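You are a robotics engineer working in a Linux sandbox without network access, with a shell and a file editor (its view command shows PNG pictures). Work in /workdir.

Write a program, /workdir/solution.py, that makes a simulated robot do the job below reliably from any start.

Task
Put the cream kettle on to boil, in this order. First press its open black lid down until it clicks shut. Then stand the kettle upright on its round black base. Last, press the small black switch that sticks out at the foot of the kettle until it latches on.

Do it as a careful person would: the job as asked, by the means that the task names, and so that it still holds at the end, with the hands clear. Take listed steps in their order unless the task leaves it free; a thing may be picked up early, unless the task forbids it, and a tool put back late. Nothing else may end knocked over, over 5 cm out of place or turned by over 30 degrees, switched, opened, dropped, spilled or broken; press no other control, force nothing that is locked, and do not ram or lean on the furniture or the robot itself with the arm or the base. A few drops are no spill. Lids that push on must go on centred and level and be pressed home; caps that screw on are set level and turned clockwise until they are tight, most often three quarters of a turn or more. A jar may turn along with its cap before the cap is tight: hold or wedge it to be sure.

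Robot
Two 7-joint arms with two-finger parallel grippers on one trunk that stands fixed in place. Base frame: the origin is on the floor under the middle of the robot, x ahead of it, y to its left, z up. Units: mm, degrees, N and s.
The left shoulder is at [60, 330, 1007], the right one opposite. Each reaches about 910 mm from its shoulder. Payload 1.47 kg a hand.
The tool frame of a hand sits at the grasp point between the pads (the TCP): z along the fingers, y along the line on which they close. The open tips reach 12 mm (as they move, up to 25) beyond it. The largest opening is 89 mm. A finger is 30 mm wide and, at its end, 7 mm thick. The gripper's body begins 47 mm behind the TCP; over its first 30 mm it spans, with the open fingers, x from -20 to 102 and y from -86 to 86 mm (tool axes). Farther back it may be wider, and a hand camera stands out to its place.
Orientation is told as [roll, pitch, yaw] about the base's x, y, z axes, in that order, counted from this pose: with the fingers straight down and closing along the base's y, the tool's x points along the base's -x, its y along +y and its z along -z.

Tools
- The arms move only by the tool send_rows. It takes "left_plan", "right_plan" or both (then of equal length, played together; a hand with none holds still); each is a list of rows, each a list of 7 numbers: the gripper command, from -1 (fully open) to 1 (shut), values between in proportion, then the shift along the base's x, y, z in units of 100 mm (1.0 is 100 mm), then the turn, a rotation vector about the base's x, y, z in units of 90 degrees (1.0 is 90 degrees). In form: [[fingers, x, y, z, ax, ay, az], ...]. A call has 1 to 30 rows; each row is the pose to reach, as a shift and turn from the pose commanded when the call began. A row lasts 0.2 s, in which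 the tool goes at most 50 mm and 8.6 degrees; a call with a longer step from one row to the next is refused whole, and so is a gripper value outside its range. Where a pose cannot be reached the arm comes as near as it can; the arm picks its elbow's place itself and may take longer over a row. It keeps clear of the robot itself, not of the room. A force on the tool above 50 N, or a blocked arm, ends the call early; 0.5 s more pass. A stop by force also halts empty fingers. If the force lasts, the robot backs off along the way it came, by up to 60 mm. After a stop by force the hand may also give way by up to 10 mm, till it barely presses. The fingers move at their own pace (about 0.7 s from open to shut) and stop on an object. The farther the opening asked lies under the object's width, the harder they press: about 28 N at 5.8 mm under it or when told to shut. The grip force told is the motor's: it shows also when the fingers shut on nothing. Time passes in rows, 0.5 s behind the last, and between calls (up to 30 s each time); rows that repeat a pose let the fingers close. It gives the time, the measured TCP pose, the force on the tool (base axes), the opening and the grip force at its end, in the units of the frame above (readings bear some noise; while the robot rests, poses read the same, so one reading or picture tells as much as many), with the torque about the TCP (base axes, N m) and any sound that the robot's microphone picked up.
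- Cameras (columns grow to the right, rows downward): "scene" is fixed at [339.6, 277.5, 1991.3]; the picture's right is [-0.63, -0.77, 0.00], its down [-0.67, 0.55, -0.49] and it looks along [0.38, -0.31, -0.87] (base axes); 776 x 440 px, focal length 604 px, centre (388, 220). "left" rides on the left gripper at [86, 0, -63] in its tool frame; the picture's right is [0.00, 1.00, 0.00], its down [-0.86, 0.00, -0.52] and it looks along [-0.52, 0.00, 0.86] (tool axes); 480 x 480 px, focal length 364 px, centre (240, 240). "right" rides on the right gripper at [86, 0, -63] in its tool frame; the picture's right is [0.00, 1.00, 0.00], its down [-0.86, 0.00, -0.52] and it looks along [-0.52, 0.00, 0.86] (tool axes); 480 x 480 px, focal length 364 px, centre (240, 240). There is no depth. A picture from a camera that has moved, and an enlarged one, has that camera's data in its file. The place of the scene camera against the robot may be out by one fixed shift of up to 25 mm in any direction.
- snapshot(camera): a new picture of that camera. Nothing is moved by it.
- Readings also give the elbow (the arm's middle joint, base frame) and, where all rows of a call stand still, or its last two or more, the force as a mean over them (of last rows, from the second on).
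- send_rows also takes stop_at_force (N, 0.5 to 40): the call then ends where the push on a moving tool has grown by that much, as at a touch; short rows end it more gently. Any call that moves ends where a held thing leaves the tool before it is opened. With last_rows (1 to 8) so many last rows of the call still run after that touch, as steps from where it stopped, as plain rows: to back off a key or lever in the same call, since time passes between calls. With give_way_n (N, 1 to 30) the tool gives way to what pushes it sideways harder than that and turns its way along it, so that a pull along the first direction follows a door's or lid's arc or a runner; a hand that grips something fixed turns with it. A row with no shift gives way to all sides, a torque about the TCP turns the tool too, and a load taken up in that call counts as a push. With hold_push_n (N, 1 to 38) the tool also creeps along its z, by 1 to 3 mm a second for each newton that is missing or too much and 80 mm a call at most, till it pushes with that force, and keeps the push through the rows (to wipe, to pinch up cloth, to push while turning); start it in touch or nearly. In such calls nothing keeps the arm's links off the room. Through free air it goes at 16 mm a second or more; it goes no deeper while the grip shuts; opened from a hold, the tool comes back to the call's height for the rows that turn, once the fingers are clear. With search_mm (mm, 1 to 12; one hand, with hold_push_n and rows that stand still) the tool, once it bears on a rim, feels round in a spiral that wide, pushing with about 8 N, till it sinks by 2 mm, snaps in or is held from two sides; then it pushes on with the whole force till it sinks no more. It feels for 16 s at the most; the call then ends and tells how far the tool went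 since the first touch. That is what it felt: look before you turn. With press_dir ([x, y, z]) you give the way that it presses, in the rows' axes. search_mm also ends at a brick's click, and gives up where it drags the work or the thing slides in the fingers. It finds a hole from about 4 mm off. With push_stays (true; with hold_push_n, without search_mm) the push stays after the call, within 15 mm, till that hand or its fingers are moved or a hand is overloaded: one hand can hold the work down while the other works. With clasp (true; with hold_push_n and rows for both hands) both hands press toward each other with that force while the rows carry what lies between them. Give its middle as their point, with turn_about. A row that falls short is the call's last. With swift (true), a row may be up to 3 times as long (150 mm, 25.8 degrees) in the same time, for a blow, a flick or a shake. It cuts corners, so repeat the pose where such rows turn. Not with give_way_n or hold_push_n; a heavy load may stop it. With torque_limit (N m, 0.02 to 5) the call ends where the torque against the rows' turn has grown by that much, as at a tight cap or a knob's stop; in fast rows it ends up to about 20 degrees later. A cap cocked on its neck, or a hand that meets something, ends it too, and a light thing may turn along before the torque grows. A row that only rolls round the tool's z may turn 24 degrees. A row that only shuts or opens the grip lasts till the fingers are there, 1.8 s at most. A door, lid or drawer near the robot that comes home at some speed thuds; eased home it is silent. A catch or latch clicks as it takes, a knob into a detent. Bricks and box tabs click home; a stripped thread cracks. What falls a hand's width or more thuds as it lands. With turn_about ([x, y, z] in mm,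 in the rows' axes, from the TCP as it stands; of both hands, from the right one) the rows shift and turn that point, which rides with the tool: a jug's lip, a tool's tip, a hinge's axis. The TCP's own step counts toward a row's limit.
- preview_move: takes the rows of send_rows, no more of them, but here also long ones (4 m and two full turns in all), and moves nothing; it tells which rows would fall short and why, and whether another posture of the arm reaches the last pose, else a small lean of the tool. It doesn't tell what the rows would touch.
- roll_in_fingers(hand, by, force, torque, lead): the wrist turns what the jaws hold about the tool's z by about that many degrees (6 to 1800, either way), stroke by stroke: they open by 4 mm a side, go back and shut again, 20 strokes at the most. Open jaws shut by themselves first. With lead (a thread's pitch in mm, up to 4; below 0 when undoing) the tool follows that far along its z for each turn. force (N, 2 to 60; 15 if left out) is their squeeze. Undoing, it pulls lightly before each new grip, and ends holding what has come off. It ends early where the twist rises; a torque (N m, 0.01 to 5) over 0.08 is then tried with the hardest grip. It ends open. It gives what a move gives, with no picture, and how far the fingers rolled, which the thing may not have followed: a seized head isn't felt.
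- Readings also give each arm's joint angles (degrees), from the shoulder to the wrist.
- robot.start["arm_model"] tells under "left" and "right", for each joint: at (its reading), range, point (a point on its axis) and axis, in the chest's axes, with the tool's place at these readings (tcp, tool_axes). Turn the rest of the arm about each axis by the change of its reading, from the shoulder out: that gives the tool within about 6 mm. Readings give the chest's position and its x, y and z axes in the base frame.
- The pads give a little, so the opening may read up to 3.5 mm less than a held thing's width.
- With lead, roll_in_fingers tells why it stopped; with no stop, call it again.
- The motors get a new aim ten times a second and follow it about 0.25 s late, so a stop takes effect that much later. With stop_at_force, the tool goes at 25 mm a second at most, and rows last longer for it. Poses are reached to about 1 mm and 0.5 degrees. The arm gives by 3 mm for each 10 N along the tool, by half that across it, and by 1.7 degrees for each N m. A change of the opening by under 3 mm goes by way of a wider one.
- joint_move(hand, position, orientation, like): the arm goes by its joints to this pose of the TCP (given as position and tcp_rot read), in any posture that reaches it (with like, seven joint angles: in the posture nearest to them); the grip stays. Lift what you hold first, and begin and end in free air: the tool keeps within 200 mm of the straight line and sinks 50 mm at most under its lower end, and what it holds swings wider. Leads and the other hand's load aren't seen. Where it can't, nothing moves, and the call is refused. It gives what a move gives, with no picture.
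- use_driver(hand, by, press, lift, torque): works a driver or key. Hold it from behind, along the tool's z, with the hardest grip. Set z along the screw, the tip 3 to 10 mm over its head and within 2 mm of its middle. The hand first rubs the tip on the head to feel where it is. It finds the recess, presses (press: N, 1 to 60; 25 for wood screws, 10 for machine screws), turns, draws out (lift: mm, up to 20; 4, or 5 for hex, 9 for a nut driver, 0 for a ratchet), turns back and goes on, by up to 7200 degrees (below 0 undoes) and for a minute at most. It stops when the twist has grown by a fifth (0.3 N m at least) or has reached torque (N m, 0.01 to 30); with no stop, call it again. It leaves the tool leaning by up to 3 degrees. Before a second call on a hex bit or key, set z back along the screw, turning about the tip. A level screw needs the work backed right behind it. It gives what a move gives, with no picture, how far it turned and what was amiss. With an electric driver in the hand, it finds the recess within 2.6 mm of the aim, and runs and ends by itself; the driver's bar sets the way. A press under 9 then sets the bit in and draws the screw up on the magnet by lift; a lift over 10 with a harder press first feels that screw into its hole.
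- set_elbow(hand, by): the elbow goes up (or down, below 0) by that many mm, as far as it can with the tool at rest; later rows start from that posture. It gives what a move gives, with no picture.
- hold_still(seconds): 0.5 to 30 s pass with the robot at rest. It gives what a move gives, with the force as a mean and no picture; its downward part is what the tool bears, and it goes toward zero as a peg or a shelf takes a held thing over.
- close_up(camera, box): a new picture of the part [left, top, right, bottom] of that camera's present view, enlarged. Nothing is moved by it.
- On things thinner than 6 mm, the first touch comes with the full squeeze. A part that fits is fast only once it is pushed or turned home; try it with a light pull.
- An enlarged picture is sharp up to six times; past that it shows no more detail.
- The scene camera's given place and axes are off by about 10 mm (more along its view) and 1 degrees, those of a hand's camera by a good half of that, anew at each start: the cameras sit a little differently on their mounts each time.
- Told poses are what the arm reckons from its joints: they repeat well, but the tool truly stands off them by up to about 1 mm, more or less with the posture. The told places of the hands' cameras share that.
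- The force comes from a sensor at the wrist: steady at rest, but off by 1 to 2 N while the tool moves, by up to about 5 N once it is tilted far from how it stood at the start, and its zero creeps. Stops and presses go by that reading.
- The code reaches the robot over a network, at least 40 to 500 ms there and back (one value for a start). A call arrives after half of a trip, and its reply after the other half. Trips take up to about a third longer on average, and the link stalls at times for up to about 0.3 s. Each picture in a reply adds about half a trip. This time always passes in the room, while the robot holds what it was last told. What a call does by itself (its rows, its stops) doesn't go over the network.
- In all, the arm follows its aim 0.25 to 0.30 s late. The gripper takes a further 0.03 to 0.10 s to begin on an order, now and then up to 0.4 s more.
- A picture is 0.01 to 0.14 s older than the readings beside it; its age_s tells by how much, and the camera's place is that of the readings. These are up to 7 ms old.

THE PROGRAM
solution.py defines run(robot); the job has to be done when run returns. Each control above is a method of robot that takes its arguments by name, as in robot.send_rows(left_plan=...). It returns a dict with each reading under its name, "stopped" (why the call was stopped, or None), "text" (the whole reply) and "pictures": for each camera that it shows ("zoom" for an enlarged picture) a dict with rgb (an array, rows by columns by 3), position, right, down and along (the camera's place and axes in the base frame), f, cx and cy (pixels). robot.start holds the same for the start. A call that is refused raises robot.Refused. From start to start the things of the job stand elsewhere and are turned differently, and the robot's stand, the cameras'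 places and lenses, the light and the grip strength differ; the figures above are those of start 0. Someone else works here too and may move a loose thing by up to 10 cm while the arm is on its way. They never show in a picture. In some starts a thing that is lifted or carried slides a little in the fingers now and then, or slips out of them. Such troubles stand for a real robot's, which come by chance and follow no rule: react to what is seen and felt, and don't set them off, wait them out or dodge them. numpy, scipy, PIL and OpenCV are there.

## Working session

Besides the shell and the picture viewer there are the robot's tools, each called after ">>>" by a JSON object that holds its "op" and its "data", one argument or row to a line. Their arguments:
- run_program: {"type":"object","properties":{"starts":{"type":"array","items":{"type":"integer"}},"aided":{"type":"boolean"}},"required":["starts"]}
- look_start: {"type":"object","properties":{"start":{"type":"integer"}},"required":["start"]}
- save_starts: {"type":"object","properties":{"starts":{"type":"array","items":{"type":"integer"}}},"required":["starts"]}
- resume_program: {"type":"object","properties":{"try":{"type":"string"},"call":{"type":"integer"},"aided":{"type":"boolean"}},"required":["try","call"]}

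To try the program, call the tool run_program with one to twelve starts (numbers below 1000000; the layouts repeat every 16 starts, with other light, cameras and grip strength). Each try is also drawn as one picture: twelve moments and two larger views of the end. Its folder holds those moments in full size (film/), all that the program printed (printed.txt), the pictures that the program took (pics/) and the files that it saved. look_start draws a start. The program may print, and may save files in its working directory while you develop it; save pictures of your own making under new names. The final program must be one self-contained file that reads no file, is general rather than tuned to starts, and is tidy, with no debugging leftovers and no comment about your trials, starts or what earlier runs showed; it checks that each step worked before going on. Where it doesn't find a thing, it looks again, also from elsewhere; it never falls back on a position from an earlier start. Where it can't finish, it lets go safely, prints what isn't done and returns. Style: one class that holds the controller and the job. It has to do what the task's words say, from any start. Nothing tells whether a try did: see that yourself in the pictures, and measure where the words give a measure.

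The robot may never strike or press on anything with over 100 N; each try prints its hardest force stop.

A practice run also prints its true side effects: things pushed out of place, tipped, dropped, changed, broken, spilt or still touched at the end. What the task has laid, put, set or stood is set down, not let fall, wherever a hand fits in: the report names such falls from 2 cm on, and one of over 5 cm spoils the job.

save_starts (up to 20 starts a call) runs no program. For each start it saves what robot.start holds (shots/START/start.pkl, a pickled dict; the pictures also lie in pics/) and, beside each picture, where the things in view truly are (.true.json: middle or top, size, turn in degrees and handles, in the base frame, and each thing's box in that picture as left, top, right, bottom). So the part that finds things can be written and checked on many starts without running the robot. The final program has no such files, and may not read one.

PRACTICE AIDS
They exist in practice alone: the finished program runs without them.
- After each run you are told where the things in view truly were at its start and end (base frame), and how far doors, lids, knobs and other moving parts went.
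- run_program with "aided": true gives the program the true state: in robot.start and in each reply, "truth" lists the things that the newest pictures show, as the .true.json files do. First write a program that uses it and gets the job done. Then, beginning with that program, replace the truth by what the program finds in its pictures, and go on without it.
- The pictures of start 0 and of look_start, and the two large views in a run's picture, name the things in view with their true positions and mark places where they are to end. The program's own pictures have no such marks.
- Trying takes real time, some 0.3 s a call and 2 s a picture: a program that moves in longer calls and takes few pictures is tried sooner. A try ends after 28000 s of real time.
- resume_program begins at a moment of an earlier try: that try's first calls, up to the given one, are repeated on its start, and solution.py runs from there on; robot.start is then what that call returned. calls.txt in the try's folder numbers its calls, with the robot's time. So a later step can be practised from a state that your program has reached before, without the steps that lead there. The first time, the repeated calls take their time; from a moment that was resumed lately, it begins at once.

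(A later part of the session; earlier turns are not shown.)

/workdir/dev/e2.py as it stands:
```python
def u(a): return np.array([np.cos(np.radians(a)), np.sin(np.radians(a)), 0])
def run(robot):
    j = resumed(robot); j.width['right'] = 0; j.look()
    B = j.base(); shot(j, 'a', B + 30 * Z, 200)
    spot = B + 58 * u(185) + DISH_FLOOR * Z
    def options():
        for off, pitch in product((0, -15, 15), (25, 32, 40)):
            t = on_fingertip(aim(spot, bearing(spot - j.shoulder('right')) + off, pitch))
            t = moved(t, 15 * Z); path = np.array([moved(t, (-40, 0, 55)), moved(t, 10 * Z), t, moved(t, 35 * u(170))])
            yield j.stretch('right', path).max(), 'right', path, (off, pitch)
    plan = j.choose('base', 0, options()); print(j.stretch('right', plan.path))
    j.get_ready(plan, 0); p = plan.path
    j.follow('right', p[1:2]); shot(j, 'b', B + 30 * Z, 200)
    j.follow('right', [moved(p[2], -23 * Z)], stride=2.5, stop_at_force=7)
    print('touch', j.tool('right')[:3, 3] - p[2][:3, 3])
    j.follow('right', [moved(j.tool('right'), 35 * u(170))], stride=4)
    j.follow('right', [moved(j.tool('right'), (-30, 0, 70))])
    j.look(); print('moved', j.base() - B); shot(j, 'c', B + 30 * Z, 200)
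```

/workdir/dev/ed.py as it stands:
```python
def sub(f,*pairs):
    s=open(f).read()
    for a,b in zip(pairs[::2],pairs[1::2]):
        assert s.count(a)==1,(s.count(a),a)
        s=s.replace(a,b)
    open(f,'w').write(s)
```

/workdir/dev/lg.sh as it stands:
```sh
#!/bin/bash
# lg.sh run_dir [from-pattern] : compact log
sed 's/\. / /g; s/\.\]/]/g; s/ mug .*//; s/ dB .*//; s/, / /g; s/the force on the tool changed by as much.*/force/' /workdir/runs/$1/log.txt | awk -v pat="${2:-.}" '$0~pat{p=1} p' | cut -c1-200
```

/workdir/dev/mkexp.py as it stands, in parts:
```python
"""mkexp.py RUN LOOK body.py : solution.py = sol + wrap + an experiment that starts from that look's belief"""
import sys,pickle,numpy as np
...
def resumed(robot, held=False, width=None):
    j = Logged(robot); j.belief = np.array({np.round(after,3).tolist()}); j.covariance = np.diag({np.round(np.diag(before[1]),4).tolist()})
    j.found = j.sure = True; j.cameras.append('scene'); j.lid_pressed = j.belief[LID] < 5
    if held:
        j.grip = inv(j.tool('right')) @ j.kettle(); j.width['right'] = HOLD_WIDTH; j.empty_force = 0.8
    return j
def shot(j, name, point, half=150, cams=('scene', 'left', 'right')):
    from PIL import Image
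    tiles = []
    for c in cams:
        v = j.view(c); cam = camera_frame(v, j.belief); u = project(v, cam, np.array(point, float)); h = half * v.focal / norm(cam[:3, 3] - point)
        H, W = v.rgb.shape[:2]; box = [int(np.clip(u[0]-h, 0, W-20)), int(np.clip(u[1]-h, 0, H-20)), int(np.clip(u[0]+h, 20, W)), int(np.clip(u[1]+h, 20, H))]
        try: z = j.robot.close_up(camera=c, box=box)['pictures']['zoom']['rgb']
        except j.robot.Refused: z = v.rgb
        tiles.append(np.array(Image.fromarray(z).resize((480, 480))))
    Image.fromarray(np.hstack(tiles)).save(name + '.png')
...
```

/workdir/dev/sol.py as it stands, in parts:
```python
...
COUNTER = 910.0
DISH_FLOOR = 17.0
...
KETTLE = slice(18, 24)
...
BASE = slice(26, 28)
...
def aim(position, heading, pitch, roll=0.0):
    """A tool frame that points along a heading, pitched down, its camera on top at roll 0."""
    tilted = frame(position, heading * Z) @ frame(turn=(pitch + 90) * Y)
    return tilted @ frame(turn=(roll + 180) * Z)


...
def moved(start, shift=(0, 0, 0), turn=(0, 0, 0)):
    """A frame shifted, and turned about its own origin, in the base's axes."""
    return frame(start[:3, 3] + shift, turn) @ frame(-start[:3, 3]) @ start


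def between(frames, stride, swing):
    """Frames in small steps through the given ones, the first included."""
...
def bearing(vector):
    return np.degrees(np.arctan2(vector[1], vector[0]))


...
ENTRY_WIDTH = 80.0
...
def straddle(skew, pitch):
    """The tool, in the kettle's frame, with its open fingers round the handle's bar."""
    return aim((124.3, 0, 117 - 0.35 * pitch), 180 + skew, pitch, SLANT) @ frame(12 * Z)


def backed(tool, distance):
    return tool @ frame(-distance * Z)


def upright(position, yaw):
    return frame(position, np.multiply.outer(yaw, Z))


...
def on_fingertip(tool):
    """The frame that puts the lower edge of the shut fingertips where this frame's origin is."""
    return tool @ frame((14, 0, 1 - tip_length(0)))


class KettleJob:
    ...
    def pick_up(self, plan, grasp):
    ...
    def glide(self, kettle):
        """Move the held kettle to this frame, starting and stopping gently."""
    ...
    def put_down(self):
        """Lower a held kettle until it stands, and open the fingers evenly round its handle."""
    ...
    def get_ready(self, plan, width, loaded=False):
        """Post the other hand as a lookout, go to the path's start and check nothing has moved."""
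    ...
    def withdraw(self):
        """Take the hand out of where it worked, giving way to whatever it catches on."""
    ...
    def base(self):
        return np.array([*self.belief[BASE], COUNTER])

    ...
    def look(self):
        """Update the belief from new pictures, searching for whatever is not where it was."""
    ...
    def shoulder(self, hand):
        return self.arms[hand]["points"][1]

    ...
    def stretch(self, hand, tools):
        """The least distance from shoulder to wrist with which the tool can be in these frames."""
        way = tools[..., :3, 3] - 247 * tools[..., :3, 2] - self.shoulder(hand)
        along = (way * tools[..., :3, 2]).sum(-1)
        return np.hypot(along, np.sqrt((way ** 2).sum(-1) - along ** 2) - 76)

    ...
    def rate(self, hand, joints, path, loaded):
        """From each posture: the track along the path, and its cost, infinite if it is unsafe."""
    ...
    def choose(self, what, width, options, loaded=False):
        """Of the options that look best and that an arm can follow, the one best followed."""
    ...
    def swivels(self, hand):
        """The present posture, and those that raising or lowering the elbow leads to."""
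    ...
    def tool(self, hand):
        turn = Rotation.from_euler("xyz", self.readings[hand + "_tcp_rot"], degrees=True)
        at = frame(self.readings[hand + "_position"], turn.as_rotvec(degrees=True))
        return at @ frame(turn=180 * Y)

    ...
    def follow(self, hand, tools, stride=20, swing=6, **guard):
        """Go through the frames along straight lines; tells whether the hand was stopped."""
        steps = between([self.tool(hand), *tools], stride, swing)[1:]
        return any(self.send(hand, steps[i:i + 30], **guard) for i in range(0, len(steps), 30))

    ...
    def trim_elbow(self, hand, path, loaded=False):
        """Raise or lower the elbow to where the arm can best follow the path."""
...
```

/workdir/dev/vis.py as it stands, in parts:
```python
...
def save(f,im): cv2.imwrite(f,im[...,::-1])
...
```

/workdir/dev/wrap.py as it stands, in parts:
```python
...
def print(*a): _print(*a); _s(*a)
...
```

View /workdir/runs/020_start29/a.png

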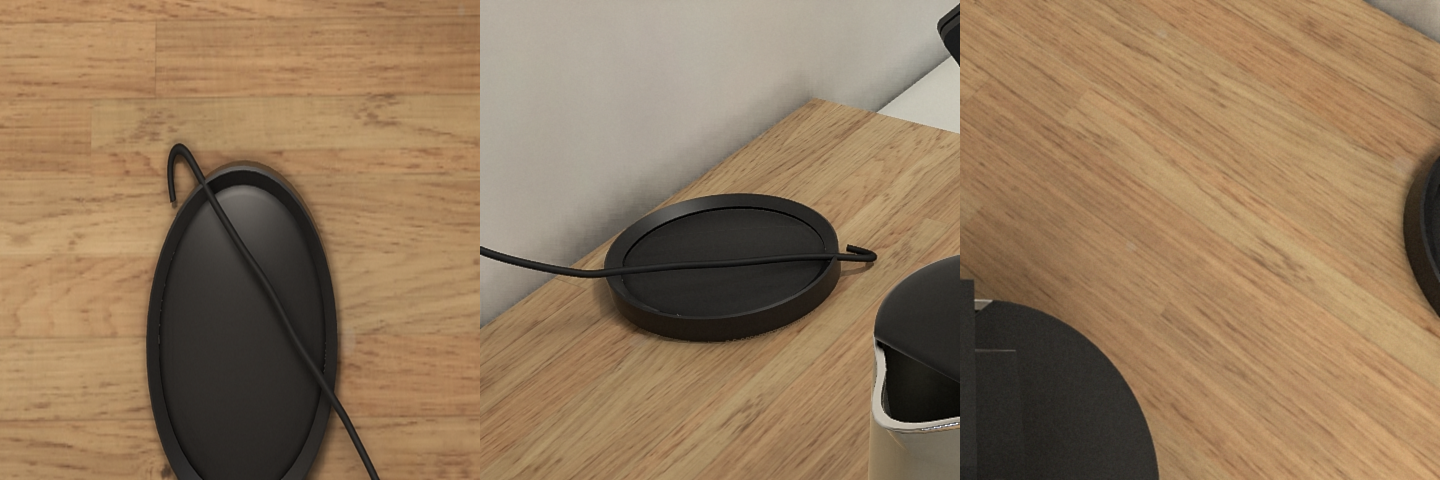

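```bash
cd /workdir/dev; python - <<'EOF'
from ed import sub
sub('e2.py',"t = moved(t, 15 * Z)","t = moved(t, 20 * Z)","moved(p[2], -23 * Z)","moved(p[2], -28 * Z)","58 * u(185)","66 * u(180)","(25, 32, 40)","(22, 28)")
sub('mkexp.py',"box = [int(np.clip(u[0]-h, 0, W-20)), int(np.clip(u[1]-h, 0, H-20)), int(np.clip(u[0]+h, 20, W)), int(np.clip(u[1]+h, 20, H))]","h = min(h, H/2); u = np.clip(u, h, (W-h, H-h)); box = [int(u[0]-h), int(u[1]-h), int(u[0]+h), int(u[1]+h)]")
EOF
python mkexp.py 017_start29 2 e2.py
```

```text
(no output)
```

>>> {"op": "resume_program", "data": {
  "try": "017_start29",
  "call": 22,
  "aided": true
}}

```text
start 29: the program ran to its end; ended at 89 s after 34 calls; force stops 0; side effects: none; picture: runs/021_start29/film.png
truly, at the start (base frame, mm): kettle lid middle [618.0, 100.0, 1166.0], turned to 81.8 degrees (shut 0.0, open 82.0); kettle middle [622.0, 121.0, 1008.0], turned -102.0 degrees; kettle base top [978.0, -49.0, 927.0], turned 89.0 degrees; kettle switch middle [522.0, 118.0, 932.0], turned to 0.0 degrees (shut 0.0, open 14.0)
truly, at the end (base frame, mm): kettle lid middle [628.0, 148.0, 1109.0], turned to -0.0 degrees (shut 0.0, open 82.0); kettle middle [622.0, 121.0, 1008.0], turned -102.0 degrees; kettle base top [977.0, -49.0, 927.0], turned 89.0 degrees; kettle switch middle [522.0, 118.0, 932.0], turned to 0.0 degrees (shut 0.0, open 14.0); kettle base cord middle [973.0, -1.0, 955.0]; kettle base middle [977.0, -49.0, 921.0], turned 89.0 degrees; top sink unit drawer middle [725.0, -29.0, 778.0], slid to 0.0 (shut 0.0, open 475.0); kettle plug middle [1088.0, 110.0, 1060.0], turned -90.0 degrees; mug middle [600.0, -220.0, 957.0], turned 70.0 degrees; second sink unit drawer middle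 [725.0, -29.0, 635.0], slid to 0.0 (shut 0.0, open 475.0)
truly, parts that move: kettle lid turns from 0 (shut) to 82 (open) degrees: 81.8 at the start, -0 to 81.8 on the way, -0 at the end; kettle switch turns from 0 (shut) to 14 (open) degrees: 0 at the start, 0 to 0 on the way, 0 at the end; top sink unit drawer slides from 0 (shut) to 475 (open) mm: 0 at the start, 0 to 0 on the way, 0 at the end; second sink unit drawer slides from 0 (shut) to 475 (open) mm: 0 at the start, 0 to 0 on the way, 0 at the end
[588.8 625.4 625.6 595. ]
touch [  0.2   0.1 -19.8]
moved [-2.2 -0.6  0. ]
```

```bash
cd /workdir/dev; ./lg.sh 021_start29; cat > stack.py <<'EOF'
import sys,numpy as np
from PIL import Image
d=sys.argv[1]; Image.fromarray(np.vstack([np.array(Image.open(f'/workdir/runs/{d}/{n}.png')) for n in sys.argv[2:]])).save('/tmp/s.png')
EOF
python stack.py 021_start29 b c
```

```text
LOOK 0 K [628.5 152.6 909.9 0 0 -101.8] [-0.8 0.9] off 404.0 ag 0.96 0.95 0.85 0.87 0.95 fits 1 err [0.5 0.7 -0.2 -0.1 -0 0.4] true -0.0 0.0
PLAN base right [0 22] [48 60 -47 61 101 13 -64] [39 74 -48 43 95 13 -51] gap 27 agil 37 tq 49.9
[588.8 625.4 625.6 595]
LOOK 1 K [627.6 152.4 909.9 0 0 -101.7] [-0.9 1.1] off 404.1 ag 0.96 0.95 0.79 0.93 0.90 fits 1 err [-0.4 0.5 -0.2 -0.1 -0 0.5] true -0.0 0.0
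13 run r t 72.9 [898 -54 979] F [-0.6 -0.3 -0.3] w 0.0 18.8
17 run r t 80.1 [898 -53 949] F [-0.7 -0.4 1.2] w 0.0 19.4 ['stopped in row 16 (right hand): force
touch [0.2 0.1 -19.8]
18 run r t 82.8 [863 -46 948] F [-0.6 -0.1 0.1] w 0.0 19.4
19 run r t 84.3 [833 -47 1017] F [-0.7 -0.1 -0.1] w 0.0 18.9
LOOK 2 K [627.4 152.4 910 0 0 -101.7] [-0.9 1.1] off 403.3 ag 0.96 0.96 0.75 0.93 0.90 fits 1 err [-0.6 0.5 -0.1 -0.1 -0 0.4] true -0.0 0.0
moved [-2.2 -0.6 0]
```

View /tmp/s.png

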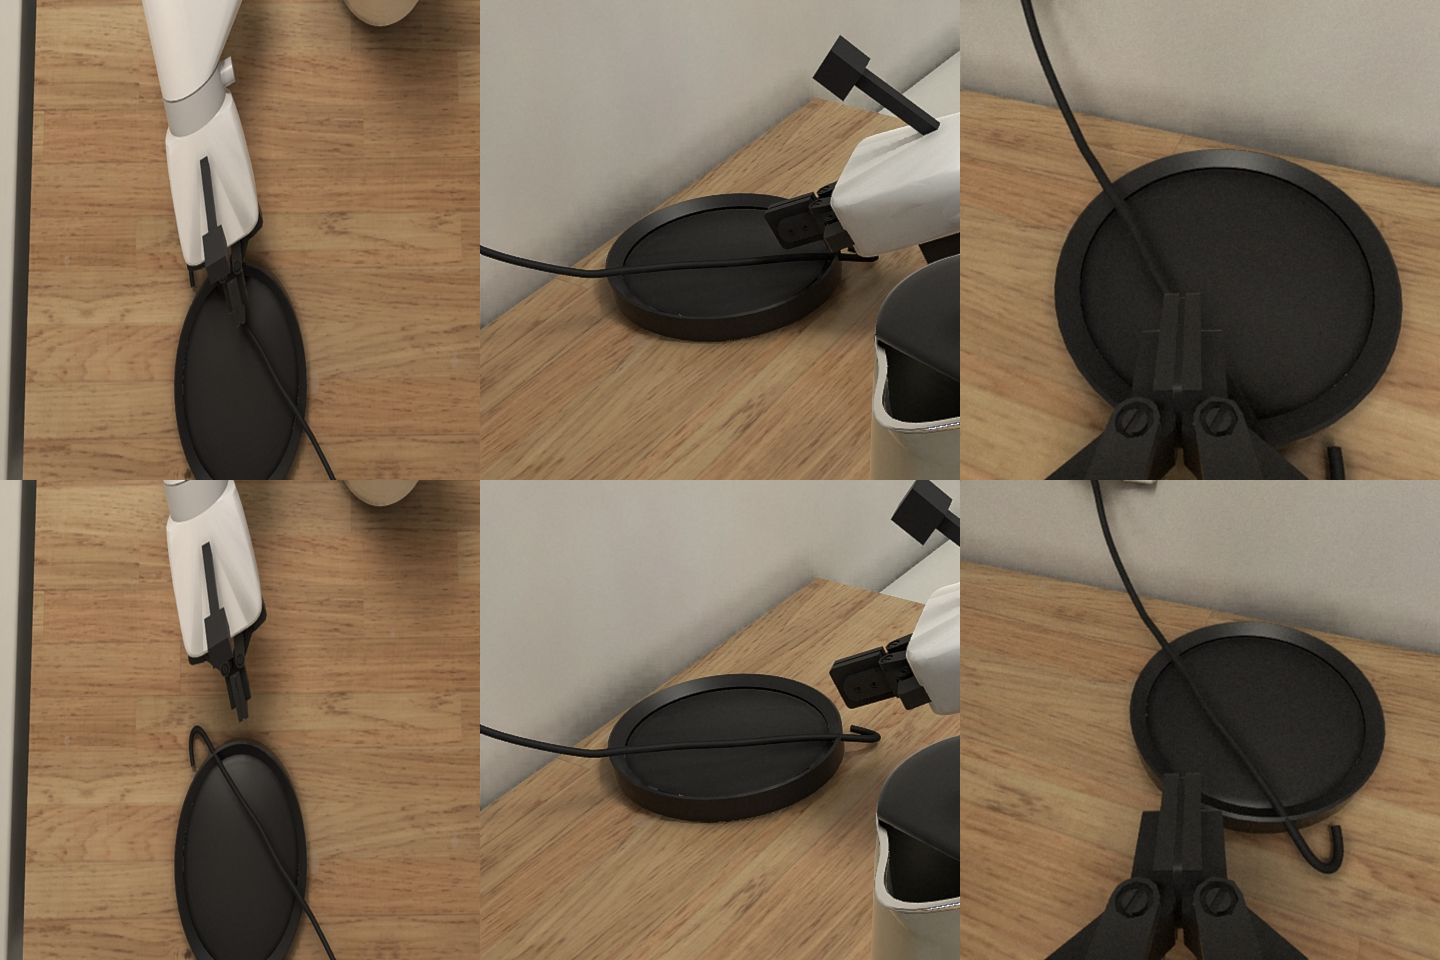

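```bash
cd /workdir/dev; tail -2 ../runs/021_start29/calls.txt; cat > e3.py <<'EOF'
def u(a): return np.array([np.cos(np.radians(a)), np.sin(np.radians(a)), 0])
def tip(j, spot, pitch=22, off=0): return on_fingertip(aim(spot, bearing(spot - j.shoulder('right')) + off, pitch))
def run(robot):
    j = resumed(robot); j.width['right'] = 0
    B = j.base()
    t = tip(j, B + 64 * u(185) + DISH_FLOOR * Z)
    j.follow('right', [moved(t, 20 * Z)])
    j.follow('right', [moved(t, -8 * Z)], stride=2.5, stop_at_force=6)
    j.follow('right', [moved(j.tool('right'), -2.5 * Z), moved(j.tool('right'), 25 * u(190) - 2.5 * Z)], stride=3)
    j.follow('right', [moved(j.tool('right'), (-30, 0, 70))])
    j.look(); print('moved', j.base() - B); shot(j, 'a', B + 30 * Z, 200)
    B1 = j.base()
    t = tip(j, B1 + 55 * u(235) + DISH_FLOOR * Z); print(j.stretch('right', t))
    j.follow('right', [moved(t, 30 * Z), moved(t, 6 * Z)])
    shot(j, 'b', B + 30 * Z, 200)
    t = moved(t, 6.5 * Z)
    j.follow('right', [moved(t, 95 * u(150))], stride=4); shot(j, 'c', B + 30 * Z, 200)
    j.follow('right', [moved(t, 130 * u(150)), moved(t, 150 * u(150) - 20 * Z)], stride=4); shot(j, 'd', B + 30 * Z, 200)
    j.follow('right', [moved(j.tool('right'), 15 * u(330)), moved(j.tool('right'), 15 * u(330) + 70 * Z)], stride=6)
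    j.look(); print('moved', j.base() - B); shot(j, 'e', B + 30 * Z, 200)
EOF
python - <<'EOF'
from ed import sub
sub('mkexp.py',"        tiles.append(np.array(Image.fromarray(z).resize((480, 480))))","        tiles.append(np.array(Image.fromarray(z).resize((320 * z.shape[1] // z.shape[0], 320))))")
EOF
python mkexp.py 021_start29 2 e3.py
```

```text
55 88.3 s snapshot
56 88.7 s close_up
```

>>> {"op": "resume_program", "data": {
  "try": "021_start29",
  "call": 50,
  "aided": true
}}

```text
start 29: the program ran to its end; ended at 130 s after 44 calls; force stops 0; side effects: none; picture: runs/022_start29/film.png
truly, at the start (base frame, mm): kettle lid middle [618.0, 100.0, 1166.0], turned to 81.8 degrees (shut 0.0, open 82.0); kettle middle [622.0, 121.0, 1008.0], turned -102.0 degrees; kettle base top [978.0, -49.0, 927.0], turned 89.0 degrees; kettle switch middle [522.0, 118.0, 932.0], turned to 0.0 degrees (shut 0.0, open 14.0)
truly, at the end (base frame, mm): kettle lid middle [628.0, 148.0, 1109.0], turned to -0.0 degrees (shut 0.0, open 82.0); kettle middle [622.0, 121.0, 1008.0], turned -102.0 degrees; kettle base top [964.0, -41.0, 927.0], turned 87.0 degrees; kettle switch middle [522.0, 118.0, 932.0], turned to 0.0 degrees (shut 0.0, open 14.0); kettle base cord middle [966.0, 4.0, 956.0]; kettle base middle [964.0, -41.0, 921.0], turned 87.0 degrees; top sink unit drawer middle [725.0, -29.0, 778.0], slid to 0.0 (shut 0.0, open 475.0); mug middle [599.0, -236.0, 957.0], turned 59.0 degrees; kettle plug middle [1088.0, 110.0, 1060.0], turned -90.0 degrees; second sink unit drawer middle [725.0, -29.0, 635.0], slid to 0.0 (shut 0.0, open 475.0)
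truly, parts that move: kettle lid turns from 0 (shut) to 82 (open) degrees: 81.8 at the start, -0 to 81.8 on the way, -0 at the end; kettle switch turns from 0 (shut) to 14 (open) degrees: 0 at the start, 0 to 0 on the way, 0 at the end; top sink unit drawer slides from 0 (shut) to 475 (open) mm: 0 at the start, 0 to 0 on the way, 0 at the end; second sink unit drawer slides from 0 (shut) to 475 (open) mm: 0 at the start, 0 to 0 on the way, 0 at the end; third sink unit drawer slides from 0 (shut) to 475 (open) mm: 0 at the start, 0 to 0 on the way, 0 at the end
moved [-12.2   7.9   0. ]
634.63124562357
moved [-12.3   7.9   0. ]
```

```bash
cd /workdir/dev; ./lg.sh 022_start29; python stack.py 022_start29 b c e
```

```text
1 run r t 87.5 [898 -58 969] F [-0.7 0.0 -0.1] w 0.0 19.2
2 run r t 90.8 [898 -59 948] F [-0.7 0.1 1.0] w 0.0 17.6 ['stopped in row 12 (right hand): force
3 run r t 93.6 [875 -64 948] F [2.4 0.6 4.1] w 0.0 17.8
4 run r t 95.4 [844 -64 1016] F [-0.3 0.0 0.1] w 0.0 19.0
LOOK 0 K [627.6 152.4 910 0 0 -101.7] [-1.1 1.3] off 388.5 ag 0.96 0.96 0.69 0.93 0.94 fits 1 err [-0.4 0.5 -0.1 -0.1 -0 0.5] true -0.0 0.0
moved [-12.2 7.9 0]
634.63124562357
11 run r t 102.6 [918 -90 972] F [-0.5 0.0 0.1] w 0.0 18.8 ['the right forearm leant on something up to 13 N' 'stopped in row 7 (right hand): the arm was blocked; the commanded pose is n']
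15 run r t 111.2 [836 -42 956] F [-0.5 -0.1 -0.1] w 0.0 19.4
19 run r t 118.2 [788 -15 934] F [-0.3 0.1 0.1] w 0.0 19.0
23 run r t 124.9 [800 -23 1004] F [-0.6 0.0 0.2] w 0.0 18.3
LOOK 1 K [627.7 152.3 909.9 0 0 -101.9] [-0.3 0.7] off 388.3 ag 0.95 0.87 0.81 0.93 0.93 fits 1 err [-0.3 0.4 -0.2 -0.1 -0 0.3] true -0.0 0.0
moved [-12.3 7.9 0]
```

View /tmp/s.png

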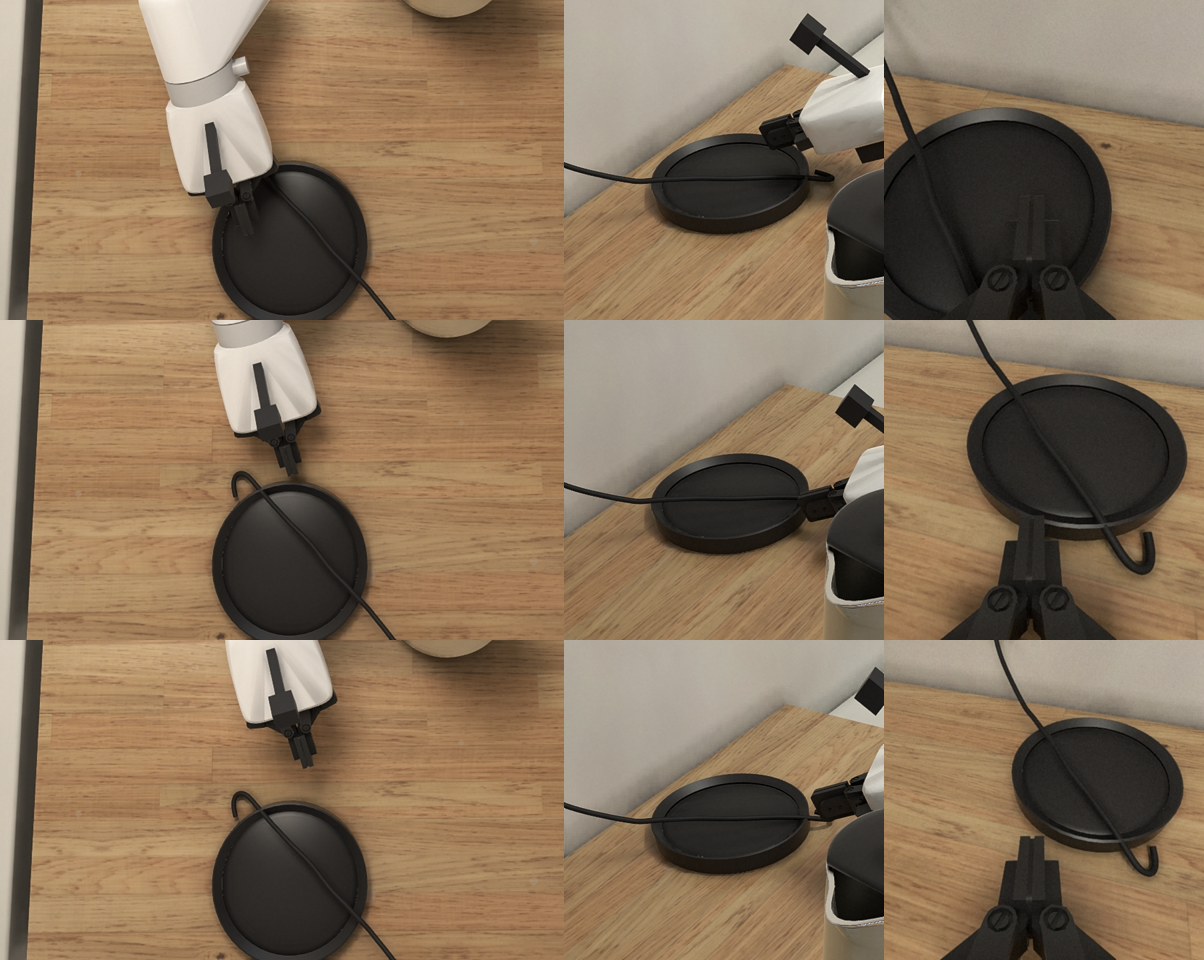

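```bash
cd /workdir/dev; cat > e4.py <<'EOF'
def u(a): return np.array([np.cos(np.radians(a)), np.sin(np.radians(a)), 0])
def tip(j, spot, pitch=22, off=0): return on_fingertip(aim(spot, bearing(spot - j.shoulder('right')) + off, pitch))
def run(robot):
    j = resumed(robot); j.width['right'] = 0; j.look()
    B = j.base()
    def options():
        for off, pitch in product((0, -12, -24), (18, 22, 26, 30)):
            t = tip(j, B + 62 * u(225) + 37 * Z, pitch, off)
            path = np.array([moved(t, (-30, 0, 40)), t, moved(t, 150 * u(150))])
            yield j.stretch('right', path).max(), 'right', path, (off, pitch)
    plan = j.choose('cord', 0, options()); p = plan.path
    j.get_ready(plan, 0)
    t = moved(p[1], -14 * Z)
    j.follow('right', [p[1], t], stride=6)
    shot(j, 'b', B + 30 * Z, 200)
    j.follow('right', [moved(t, 50 * u(150))], stride=4); shot(j, 'c', B + 30 * Z, 200)
    j.follow('right', [moved(t, 100 * u(150))], stride=4); shot(j, 'd', B + 30 * Z, 200)
    j.follow('right', [moved(t, 125 * u(150)), moved(t, 150 * u(150) - 20 * Z)], stride=4); shot(j, 'e', B + 30 * Z, 200)
    j.follow('right', [moved(j.tool('right'), 15 * u(330)), moved(j.tool('right'), 15 * u(330) + 70 * Z)], stride=6)
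    j.look(); print('moved', j.base() - B); shot(j, 'f', B + 30 * Z, 200)
EOF
sed -n 48,60p ../runs/022_start29/calls.txt | tr '\n' ';'; python mkexp.py 022_start29 0 e4.py
```

```text
48 84.7 s snapshot;49 85.1 s snapshot;50 85.5 s snapshot;51 87.5 s send_rows;52 90.8 s send_rows;53 93.6 s send_rows;54 95.4 s send_rows;55 95.7 s snapshot;56 96.1 s snapshot;57 96.5 s snapshot;58 97.9 s snapshot;59 98.3 s close_up;60 98.8 s snapshot;
```

>>> {"op": "resume_program", "data": {
  "try": "022_start29",
  "call": 54,
  "aided": true
}}

```text
start 29: the program ran to its end; ended at 142 s after 47 calls; force stops 0; side effects: mug tipped; mug was pushed out of place; picture: runs/023_start29/film.png
truly, at the start (base frame, mm): kettle lid middle [618.0, 100.0, 1166.0], turned to 81.8 degrees (shut 0.0, open 82.0); kettle middle [622.0, 121.0, 1008.0], turned -102.0 degrees; kettle base top [978.0, -49.0, 927.0], turned 89.0 degrees; kettle switch middle [522.0, 118.0, 932.0], turned to 0.0 degrees (shut 0.0, open 14.0)
truly, at the end (base frame, mm): kettle lid middle [628.0, 148.0, 1109.0], turned to -0.0 degrees (shut 0.0, open 82.0); kettle middle [622.0, 121.0, 1008.0], turned -102.0 degrees; kettle base top [964.0, -41.0, 927.0], turned 87.0 degrees; kettle switch middle [522.0, 118.0, 932.0], turned to 0.0 degrees (shut 0.0, open 14.0); kettle base cord middle [966.0, 4.0, 956.0]; kettle base middle [964.0, -41.0, 921.0], turned 87.0 degrees; top sink unit drawer middle [725.0, -29.0, 778.0], slid to 0.0 (shut 0.0, open 475.0); kettle plug middle [1088.0, 110.0, 1060.0], turned -90.0 degrees; second sink unit drawer middle [725.0, -29.0, 635.0], slid to 0.0 (shut 0.0, open 475.0)
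truly, parts that move: kettle lid turns from 0 (shut) to 82 (open) degrees: 81.8 at the start, -0 to 81.8 on the way, -0 at the end; kettle switch turns from 0 (shut) to 14 (open) degrees: 0 at the start, 0 to 0 on the way, 0 at the end; top sink unit drawer slides from 0 (shut) to 475 (open) mm: 0 at the start, 0 to 0 on the way, 0 at the end; second sink unit drawer slides from 0 (shut) to 475 (open) mm: 0 at the start, 0 to 0 on the way, 0 at the end; third sink unit drawer slides from 0 (shut) to 475 (open) mm: 0 at the start, 0 to 0 on the way, 0 at the end
moved [0.1 0.2 0. ]
```

```bash
cd /workdir/dev; cut -c1-260 ../runs/023_start29/log.txt; python stack.py 023_start29 b c d f
```

```text
LOOK 0 K [627.6 152.4 910. 0. 0. -101.7] [-1.1 1.2] off 388.4 ag 0.96 0.96 0.73 0.93 0.94 fits 1 err [-0.4 0.5 -0.1 -0.1 -0. 0.5] true -0.0 0.0 dB [0.6 0.3] mug None
PLAN cord right [0 26] [18. 51. -2. 68. 3. -3. -2.] [27. 50. -10. 78. 6. -11. 3.] gap 51 agil 67 tq 51.4
LOOK 1 K [627.5 152.4 909.9 0. 0. -101.7] [-1.3 1.2] off 388.6 ag 0.95 0.95 0.67 0.93 0.95 fits 1 err [-0.4 0.5 -0.2 -0.1 -0. 0.5] true -0.0 0.0 dB [0.7 0.2] mug [594. -228. 100.]
10 run r t 108.9 [909. -85. 1003.] F [-0.2, 0.2, 0.1] w 0.0 18.2 ['the right forearm leant on something, up to 56 N', 'hardest press of base, trunk or arm so far: 56 N', 'stopped in row 12 (right hand): the arm was blocked (forearm on something o']
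14 run r t 116.4 [872. -69. 988.] F [-0.3, -0.3, -0.1] w 0.0 18.7 ['the right forearm leant on something, up to 53 N', 'hardest press of base, trunk or arm so far: 56 N', 'stopped in row 18 (right hand): the arm was blocked (forearm on something o']
18 run r t 123.5 [821. -39. 956.] F [-0.4, 0.3, 0.4] w 0.0 18.9 ['the right forearm leant on something, up to 34 N', 'hardest press of base, trunk or arm so far: 56 N']
22 run r t 130.2 [777. -13. 934.] F [-0.5, -0.1, 0.3] w 0.0 18.8 ['the right forearm leant on something, up to 15 N', 'heard: thud', 'hardest press of base, trunk or arm so far: 56 N']
26 run r t 136.8 [789. -21. 1005.] F [-0.4, 0.0, 0.1] w 0.0 18.6 ['hardest press of base, trunk or arm so far: 56 N']
LOOK 2 K [627.7 152.5 910. 0. 0. -101.8] [-0.2 1.] off 388.3 ag 0.98 0.95 0.79 0.93 0.94 fits 1 err [-0.2 0.6 -0.1 -0.1 -0. 0.4] true -0.0 0.0 dB [0.7 0.4] mug [594. -228. 100.]
moved [0.1 0.2 0.]
```

View /tmp/s.png

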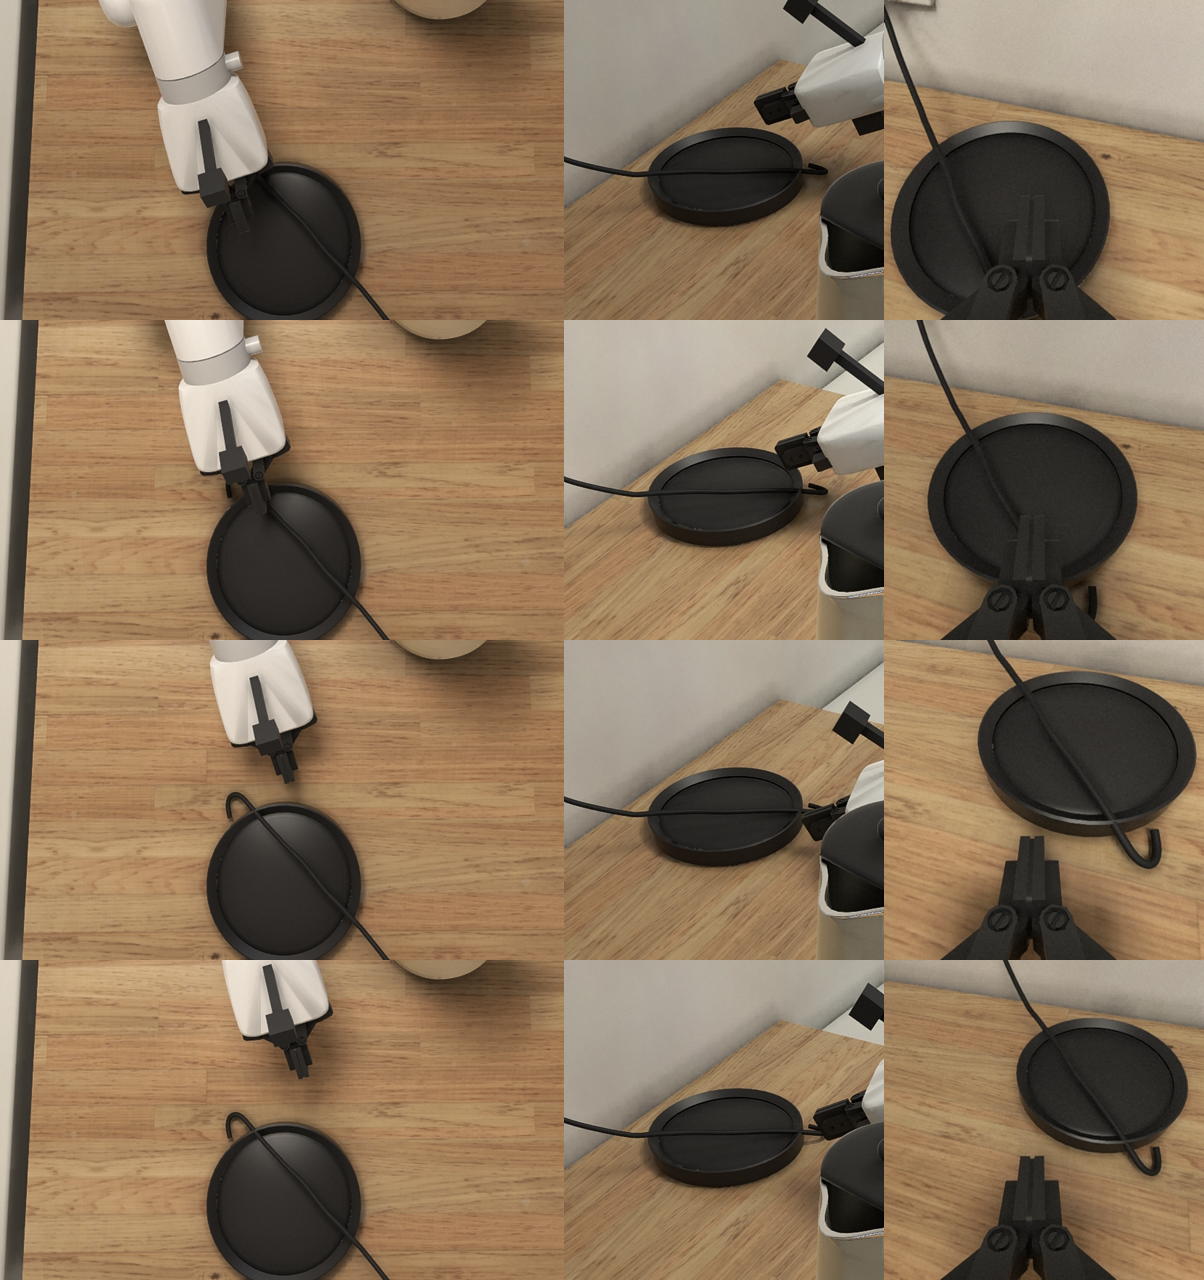

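```bash
cd /workdir/dev; python - <<'EOF'
from ed import sub
sub('e4.py',"j.width['right'] = 0; j.look()","j.width['right'] = 0; j.mug = upright((594, -238, 910), 70); j.find_mug = lambda v: None")
EOF
python mkexp.py 022_start29 0 e4.py
```

```text
(no output)
```

>>> {"op": "resume_program", "data": {
  "try": "022_start29",
  "call": 54,
  "aided": true
}}

```text
start 29: the program ran to its end; ended at 134 s after 42 calls; force stops 0; side effects: none; picture: runs/024_start29/film.png
truly, at the start (base frame, mm): kettle lid middle [618.0, 100.0, 1166.0], turned to 81.8 degrees (shut 0.0, open 82.0); kettle middle [622.0, 121.0, 1008.0], turned -102.0 degrees; kettle base top [978.0, -49.0, 927.0], turned 89.0 degrees; kettle switch middle [522.0, 118.0, 932.0], turned to 0.0 degrees (shut 0.0, open 14.0)
truly, at the end (base frame, mm): kettle lid middle [628.0, 148.0, 1109.0], turned to -0.0 degrees (shut 0.0, open 82.0); kettle middle [622.0, 121.0, 1008.0], turned -102.0 degrees; kettle base top [948.0, -31.0, 927.0], turned 74.0 degrees; kettle switch middle [522.0, 118.0, 932.0], turned to 0.0 degrees (shut 0.0, open 14.0); kettle base cord middle [955.0, 20.0, 955.0]; kettle base middle [948.0, -31.0, 921.0], turned 74.0 degrees; top sink unit drawer middle [725.0, -29.0, 778.0], slid to 0.0 (shut 0.0, open 475.0); mug middle [600.0, -220.0, 957.0], turned 70.0 degrees; kettle plug middle [1088.0, 110.0, 1060.0], turned -90.0 degrees; second sink unit drawer middle [725.0, -29.0, 635.0], slid to 0.0 (shut 0.0, open 475.0)
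truly, parts that move: kettle lid turns from 0 (shut) to 82 (open) degrees: 81.8 at the start, -0 to 81.8 on the way, -0 at the end; kettle switch turns from 0 (shut) to 14 (open) degrees: 0 at the start, 0 to 0 on the way, 0 at the end; top sink unit drawer slides from 0 (shut) to 475 (open) mm: 0 at the start, 0 to 0 on the way, 0 at the end; second sink unit drawer slides from 0 (shut) to 475 (open) mm: 0 at the start, 0 to 0 on the way, 0 at the end; third sink unit drawer slides from 0 (shut) to 475 (open) mm: 0 at the start, 0 to 0 on the way, 0 at the end
moved [-15.6   9.8   0. ]
```

```bash
cd /workdir/dev; ./lg.sh 024_start29; python stack.py 024_start29 b c d f
```

```text
PLAN cord right [0 18] [45 63 -48 58 119 12 -79] [52 63 -49 63 138 9 -96] gap 21 agil 33 tq 49.4
LOOK 0 K [627.5 152.2 909.9 0 0 -101.7] [-1.3 1.3] off 388.6 ag 0.95 0.95 0.67 0.93 0.92 fits 1 err [-0.4 0.3 -0.1 -0.1 -0 0.5] true -0.0 0.0
5 run r t 103.4 [904 -89 954] F [-0.5 -0.1 0.2] w 0.0 19.1
9 run r t 109.6 [860 -64 953] F [-0.4 -0.1 0.4] w 0.0 18.8
13 run r t 115.8 [818 -40 954] F [-0.5 -0.3 0.1] w 0.0 18.2
17 run r t 122.5 [775 -15 936] F [2.5 -0.5 4.7] w 0.0 18.7
21 run r t 129.1 [787 -21 1003] F [-0.5 -0.3 0.2] w 0.0 18.9
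LOOK 1 K [627.7 152.4 910 -0 0 -101.7] [-0.6 1] off 370.1 ag 0.92 0.84 0.67 0.93 0.96 fits 1 err [-0.3 0.5 -0.1 -0.1 -0 0.4] true -0.0 0.0
moved [-15.6 9.8 0]
```

View /tmp/s.png

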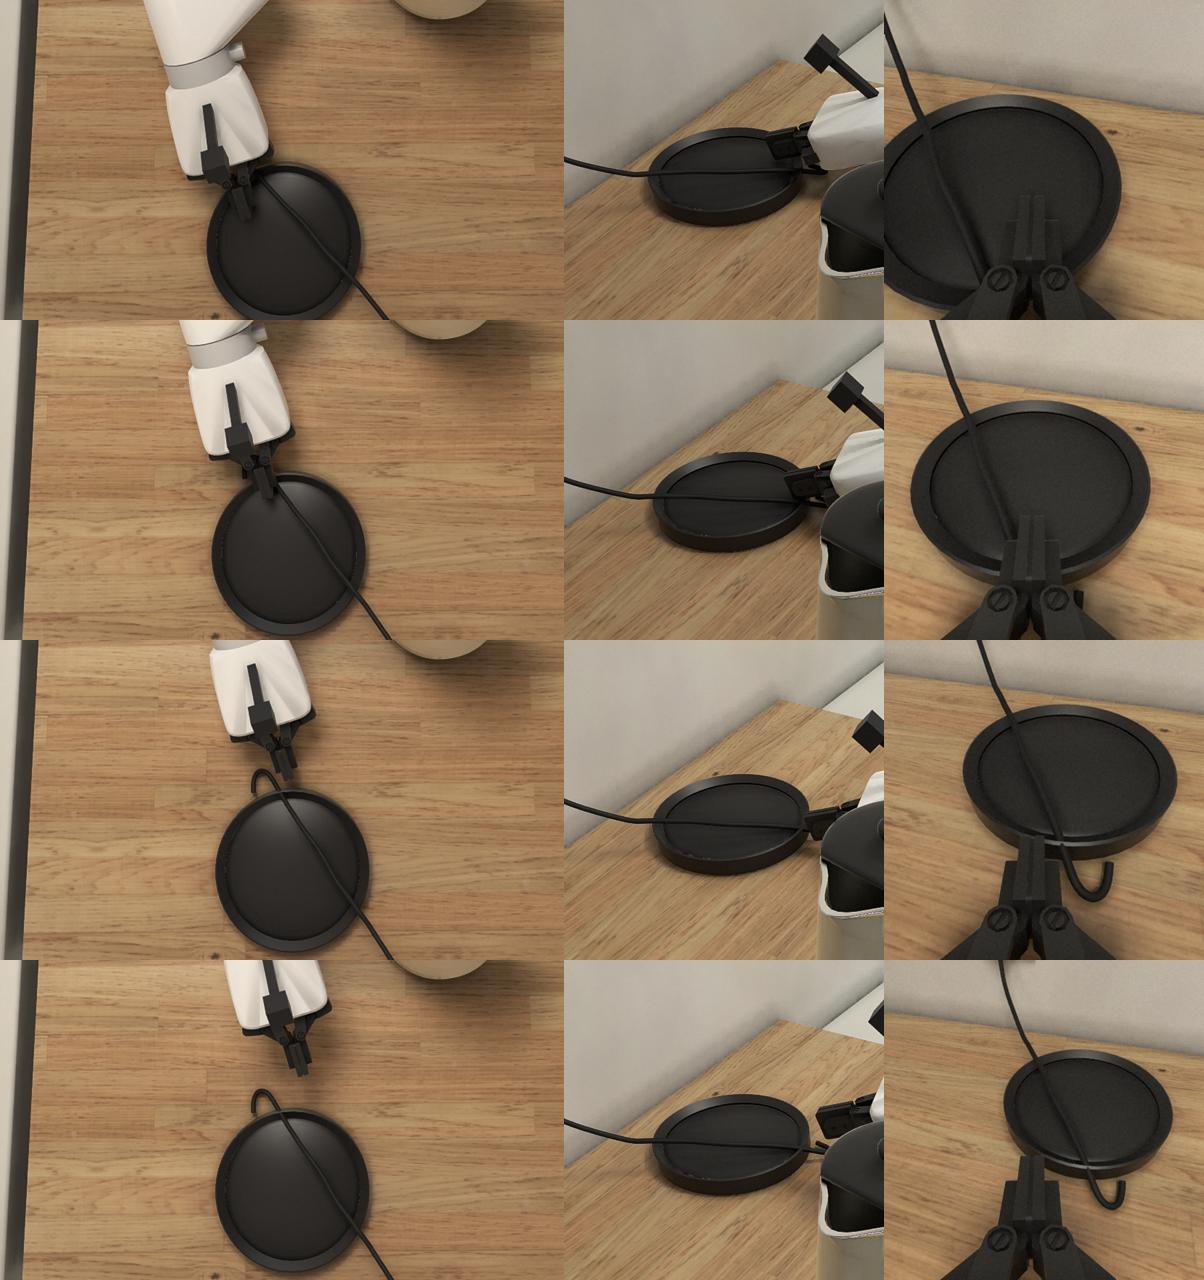

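```bash
cd /workdir/dev; python - <<'EOF'
from PIL import Image
im=Image.open('../runs/018_start23/film/11_119s.png'); print(im.size)
w,h=im.size
im.crop((int(w*.18),int(h*.12),int(w*.52),int(h*.45))).resize((1100,int(1100*.33*h/(.34*w))),Image.BICUBIC).save('/tmp/s.png')
EOF
```

```text
(640, 400)
```

View /tmp/s.png

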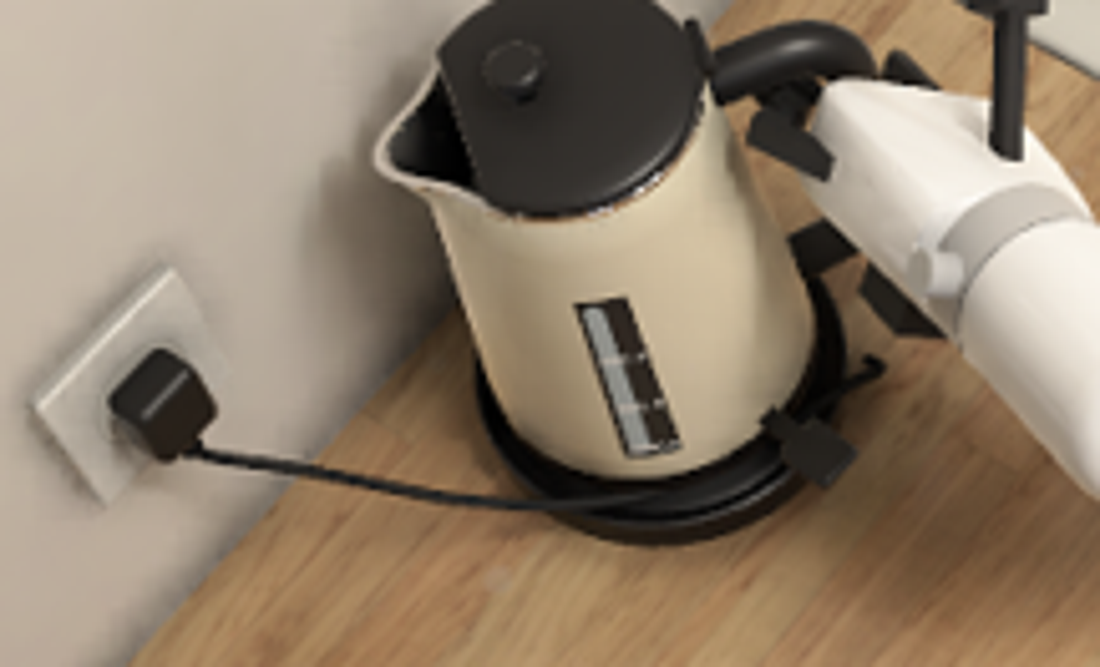

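```bash
cd /workdir/dev; cp sol.py old/sol_v2.py; cat > e5.py <<'EOF'
def u(a): return np.array([np.cos(np.radians(a)), np.sin(np.radians(a)), 0])
def best_yaw(j, start, h, ref):
    out = []; sw = j.swivels('right')
    for yaw in range(int(ref) - 20, int(ref) + 21, 5):
        way = between([start, upright(j.base() + h * Z, yaw), upright(j.base() + 17 * Z, yaw)], 50, 12) @ inv(j.grip)
        c = j.rate('right', sw, [j.tool('right'), *way], True)[1].min()
        out.append((c, j.stretch('right', way).max(), yaw, way))
    b = min(out, key=lambda o: o[:2]); print('yaw', np.round([o[:3] for o in out]).tolist()); return b
def run(robot):
    j = resumed(robot); j.width['right'] = 0; j.mug = upright((594, -238, 910), 70); j.find_mug = lambda v: None
    def options():
        kettle, base = j.kettle(), j.base()
        for skew, pitch, heading in product((-82, -75), (23, 29), (-15, -8, 0)):
            grasp = straddle(skew, pitch); goal = upright(base + DISH_FLOOR * Z, heading - 180 - skew)
            way = between([moved(kettle, 60 * Z), moved(goal, 50 * Z)], 50, 12)
            path = np.array([backed(kettle @ grasp, 110), kettle @ grasp, *(way @ grasp), goal @ grasp])
            yield j.stretch('right', path).max(), 'right', path, (grasp, heading)
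    plan = j.choose('the handle', ENTRY_WIDTH, options(), loaded=True)
    j.pick_up(plan, plan.choice[0])
    k = j.belief[KETTLE]; ref = plan.choice[1] - 100
    start = upright((*k[:2], COUNTER + 45), k[5]); c, _, yaw, way = best_yaw(j, start, 60, ref)
    j.trim_elbow('right', way, True)
    j.glide(start); j.glide(upright(j.base() + 200 * u(185) + 62 * Z, yaw)); j.look()
    start = upright(j.base() + 200 * u(185) + 62 * Z, j.belief[KETTLE][5]); c, _, yaw, way = best_yaw(j, start, 60, ref)
    try: j.trim_elbow('right', way, True)
    except RuntimeError as e: print(e)
    j.glide(upright(j.base() + 62 * Z, yaw)); j.look()
    shot(j, 'a', j.base() + 30 * Z, 200)
    for h in (45, 33):
        j.glide(upright(j.base() + h * Z, yaw)); j.look(); print(h, j.belief[BASE], j.readings['right_ft_force'])
    j.put_down(); j.withdraw(); j.look()
    shot(j, 'c', j.base() + 30 * Z, 200)
EOF
tail -12 ../runs/024_start29/calls.txt | tr '\n' ';'; python mkexp.py 024_start29 1 e5.py
```

```text
85 124.5 s snapshot;86 125.0 s close_up;87 129.1 s send_rows;88 129.4 s snapshot;89 129.8 s snapshot;90 130.2 s snapshot;91 131.3 s snapshot;92 131.8 s close_up;93 132.2 s snapshot;94 132.6 s close_up;95 133.0 s snapshot;96 133.4 s close_up;
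```

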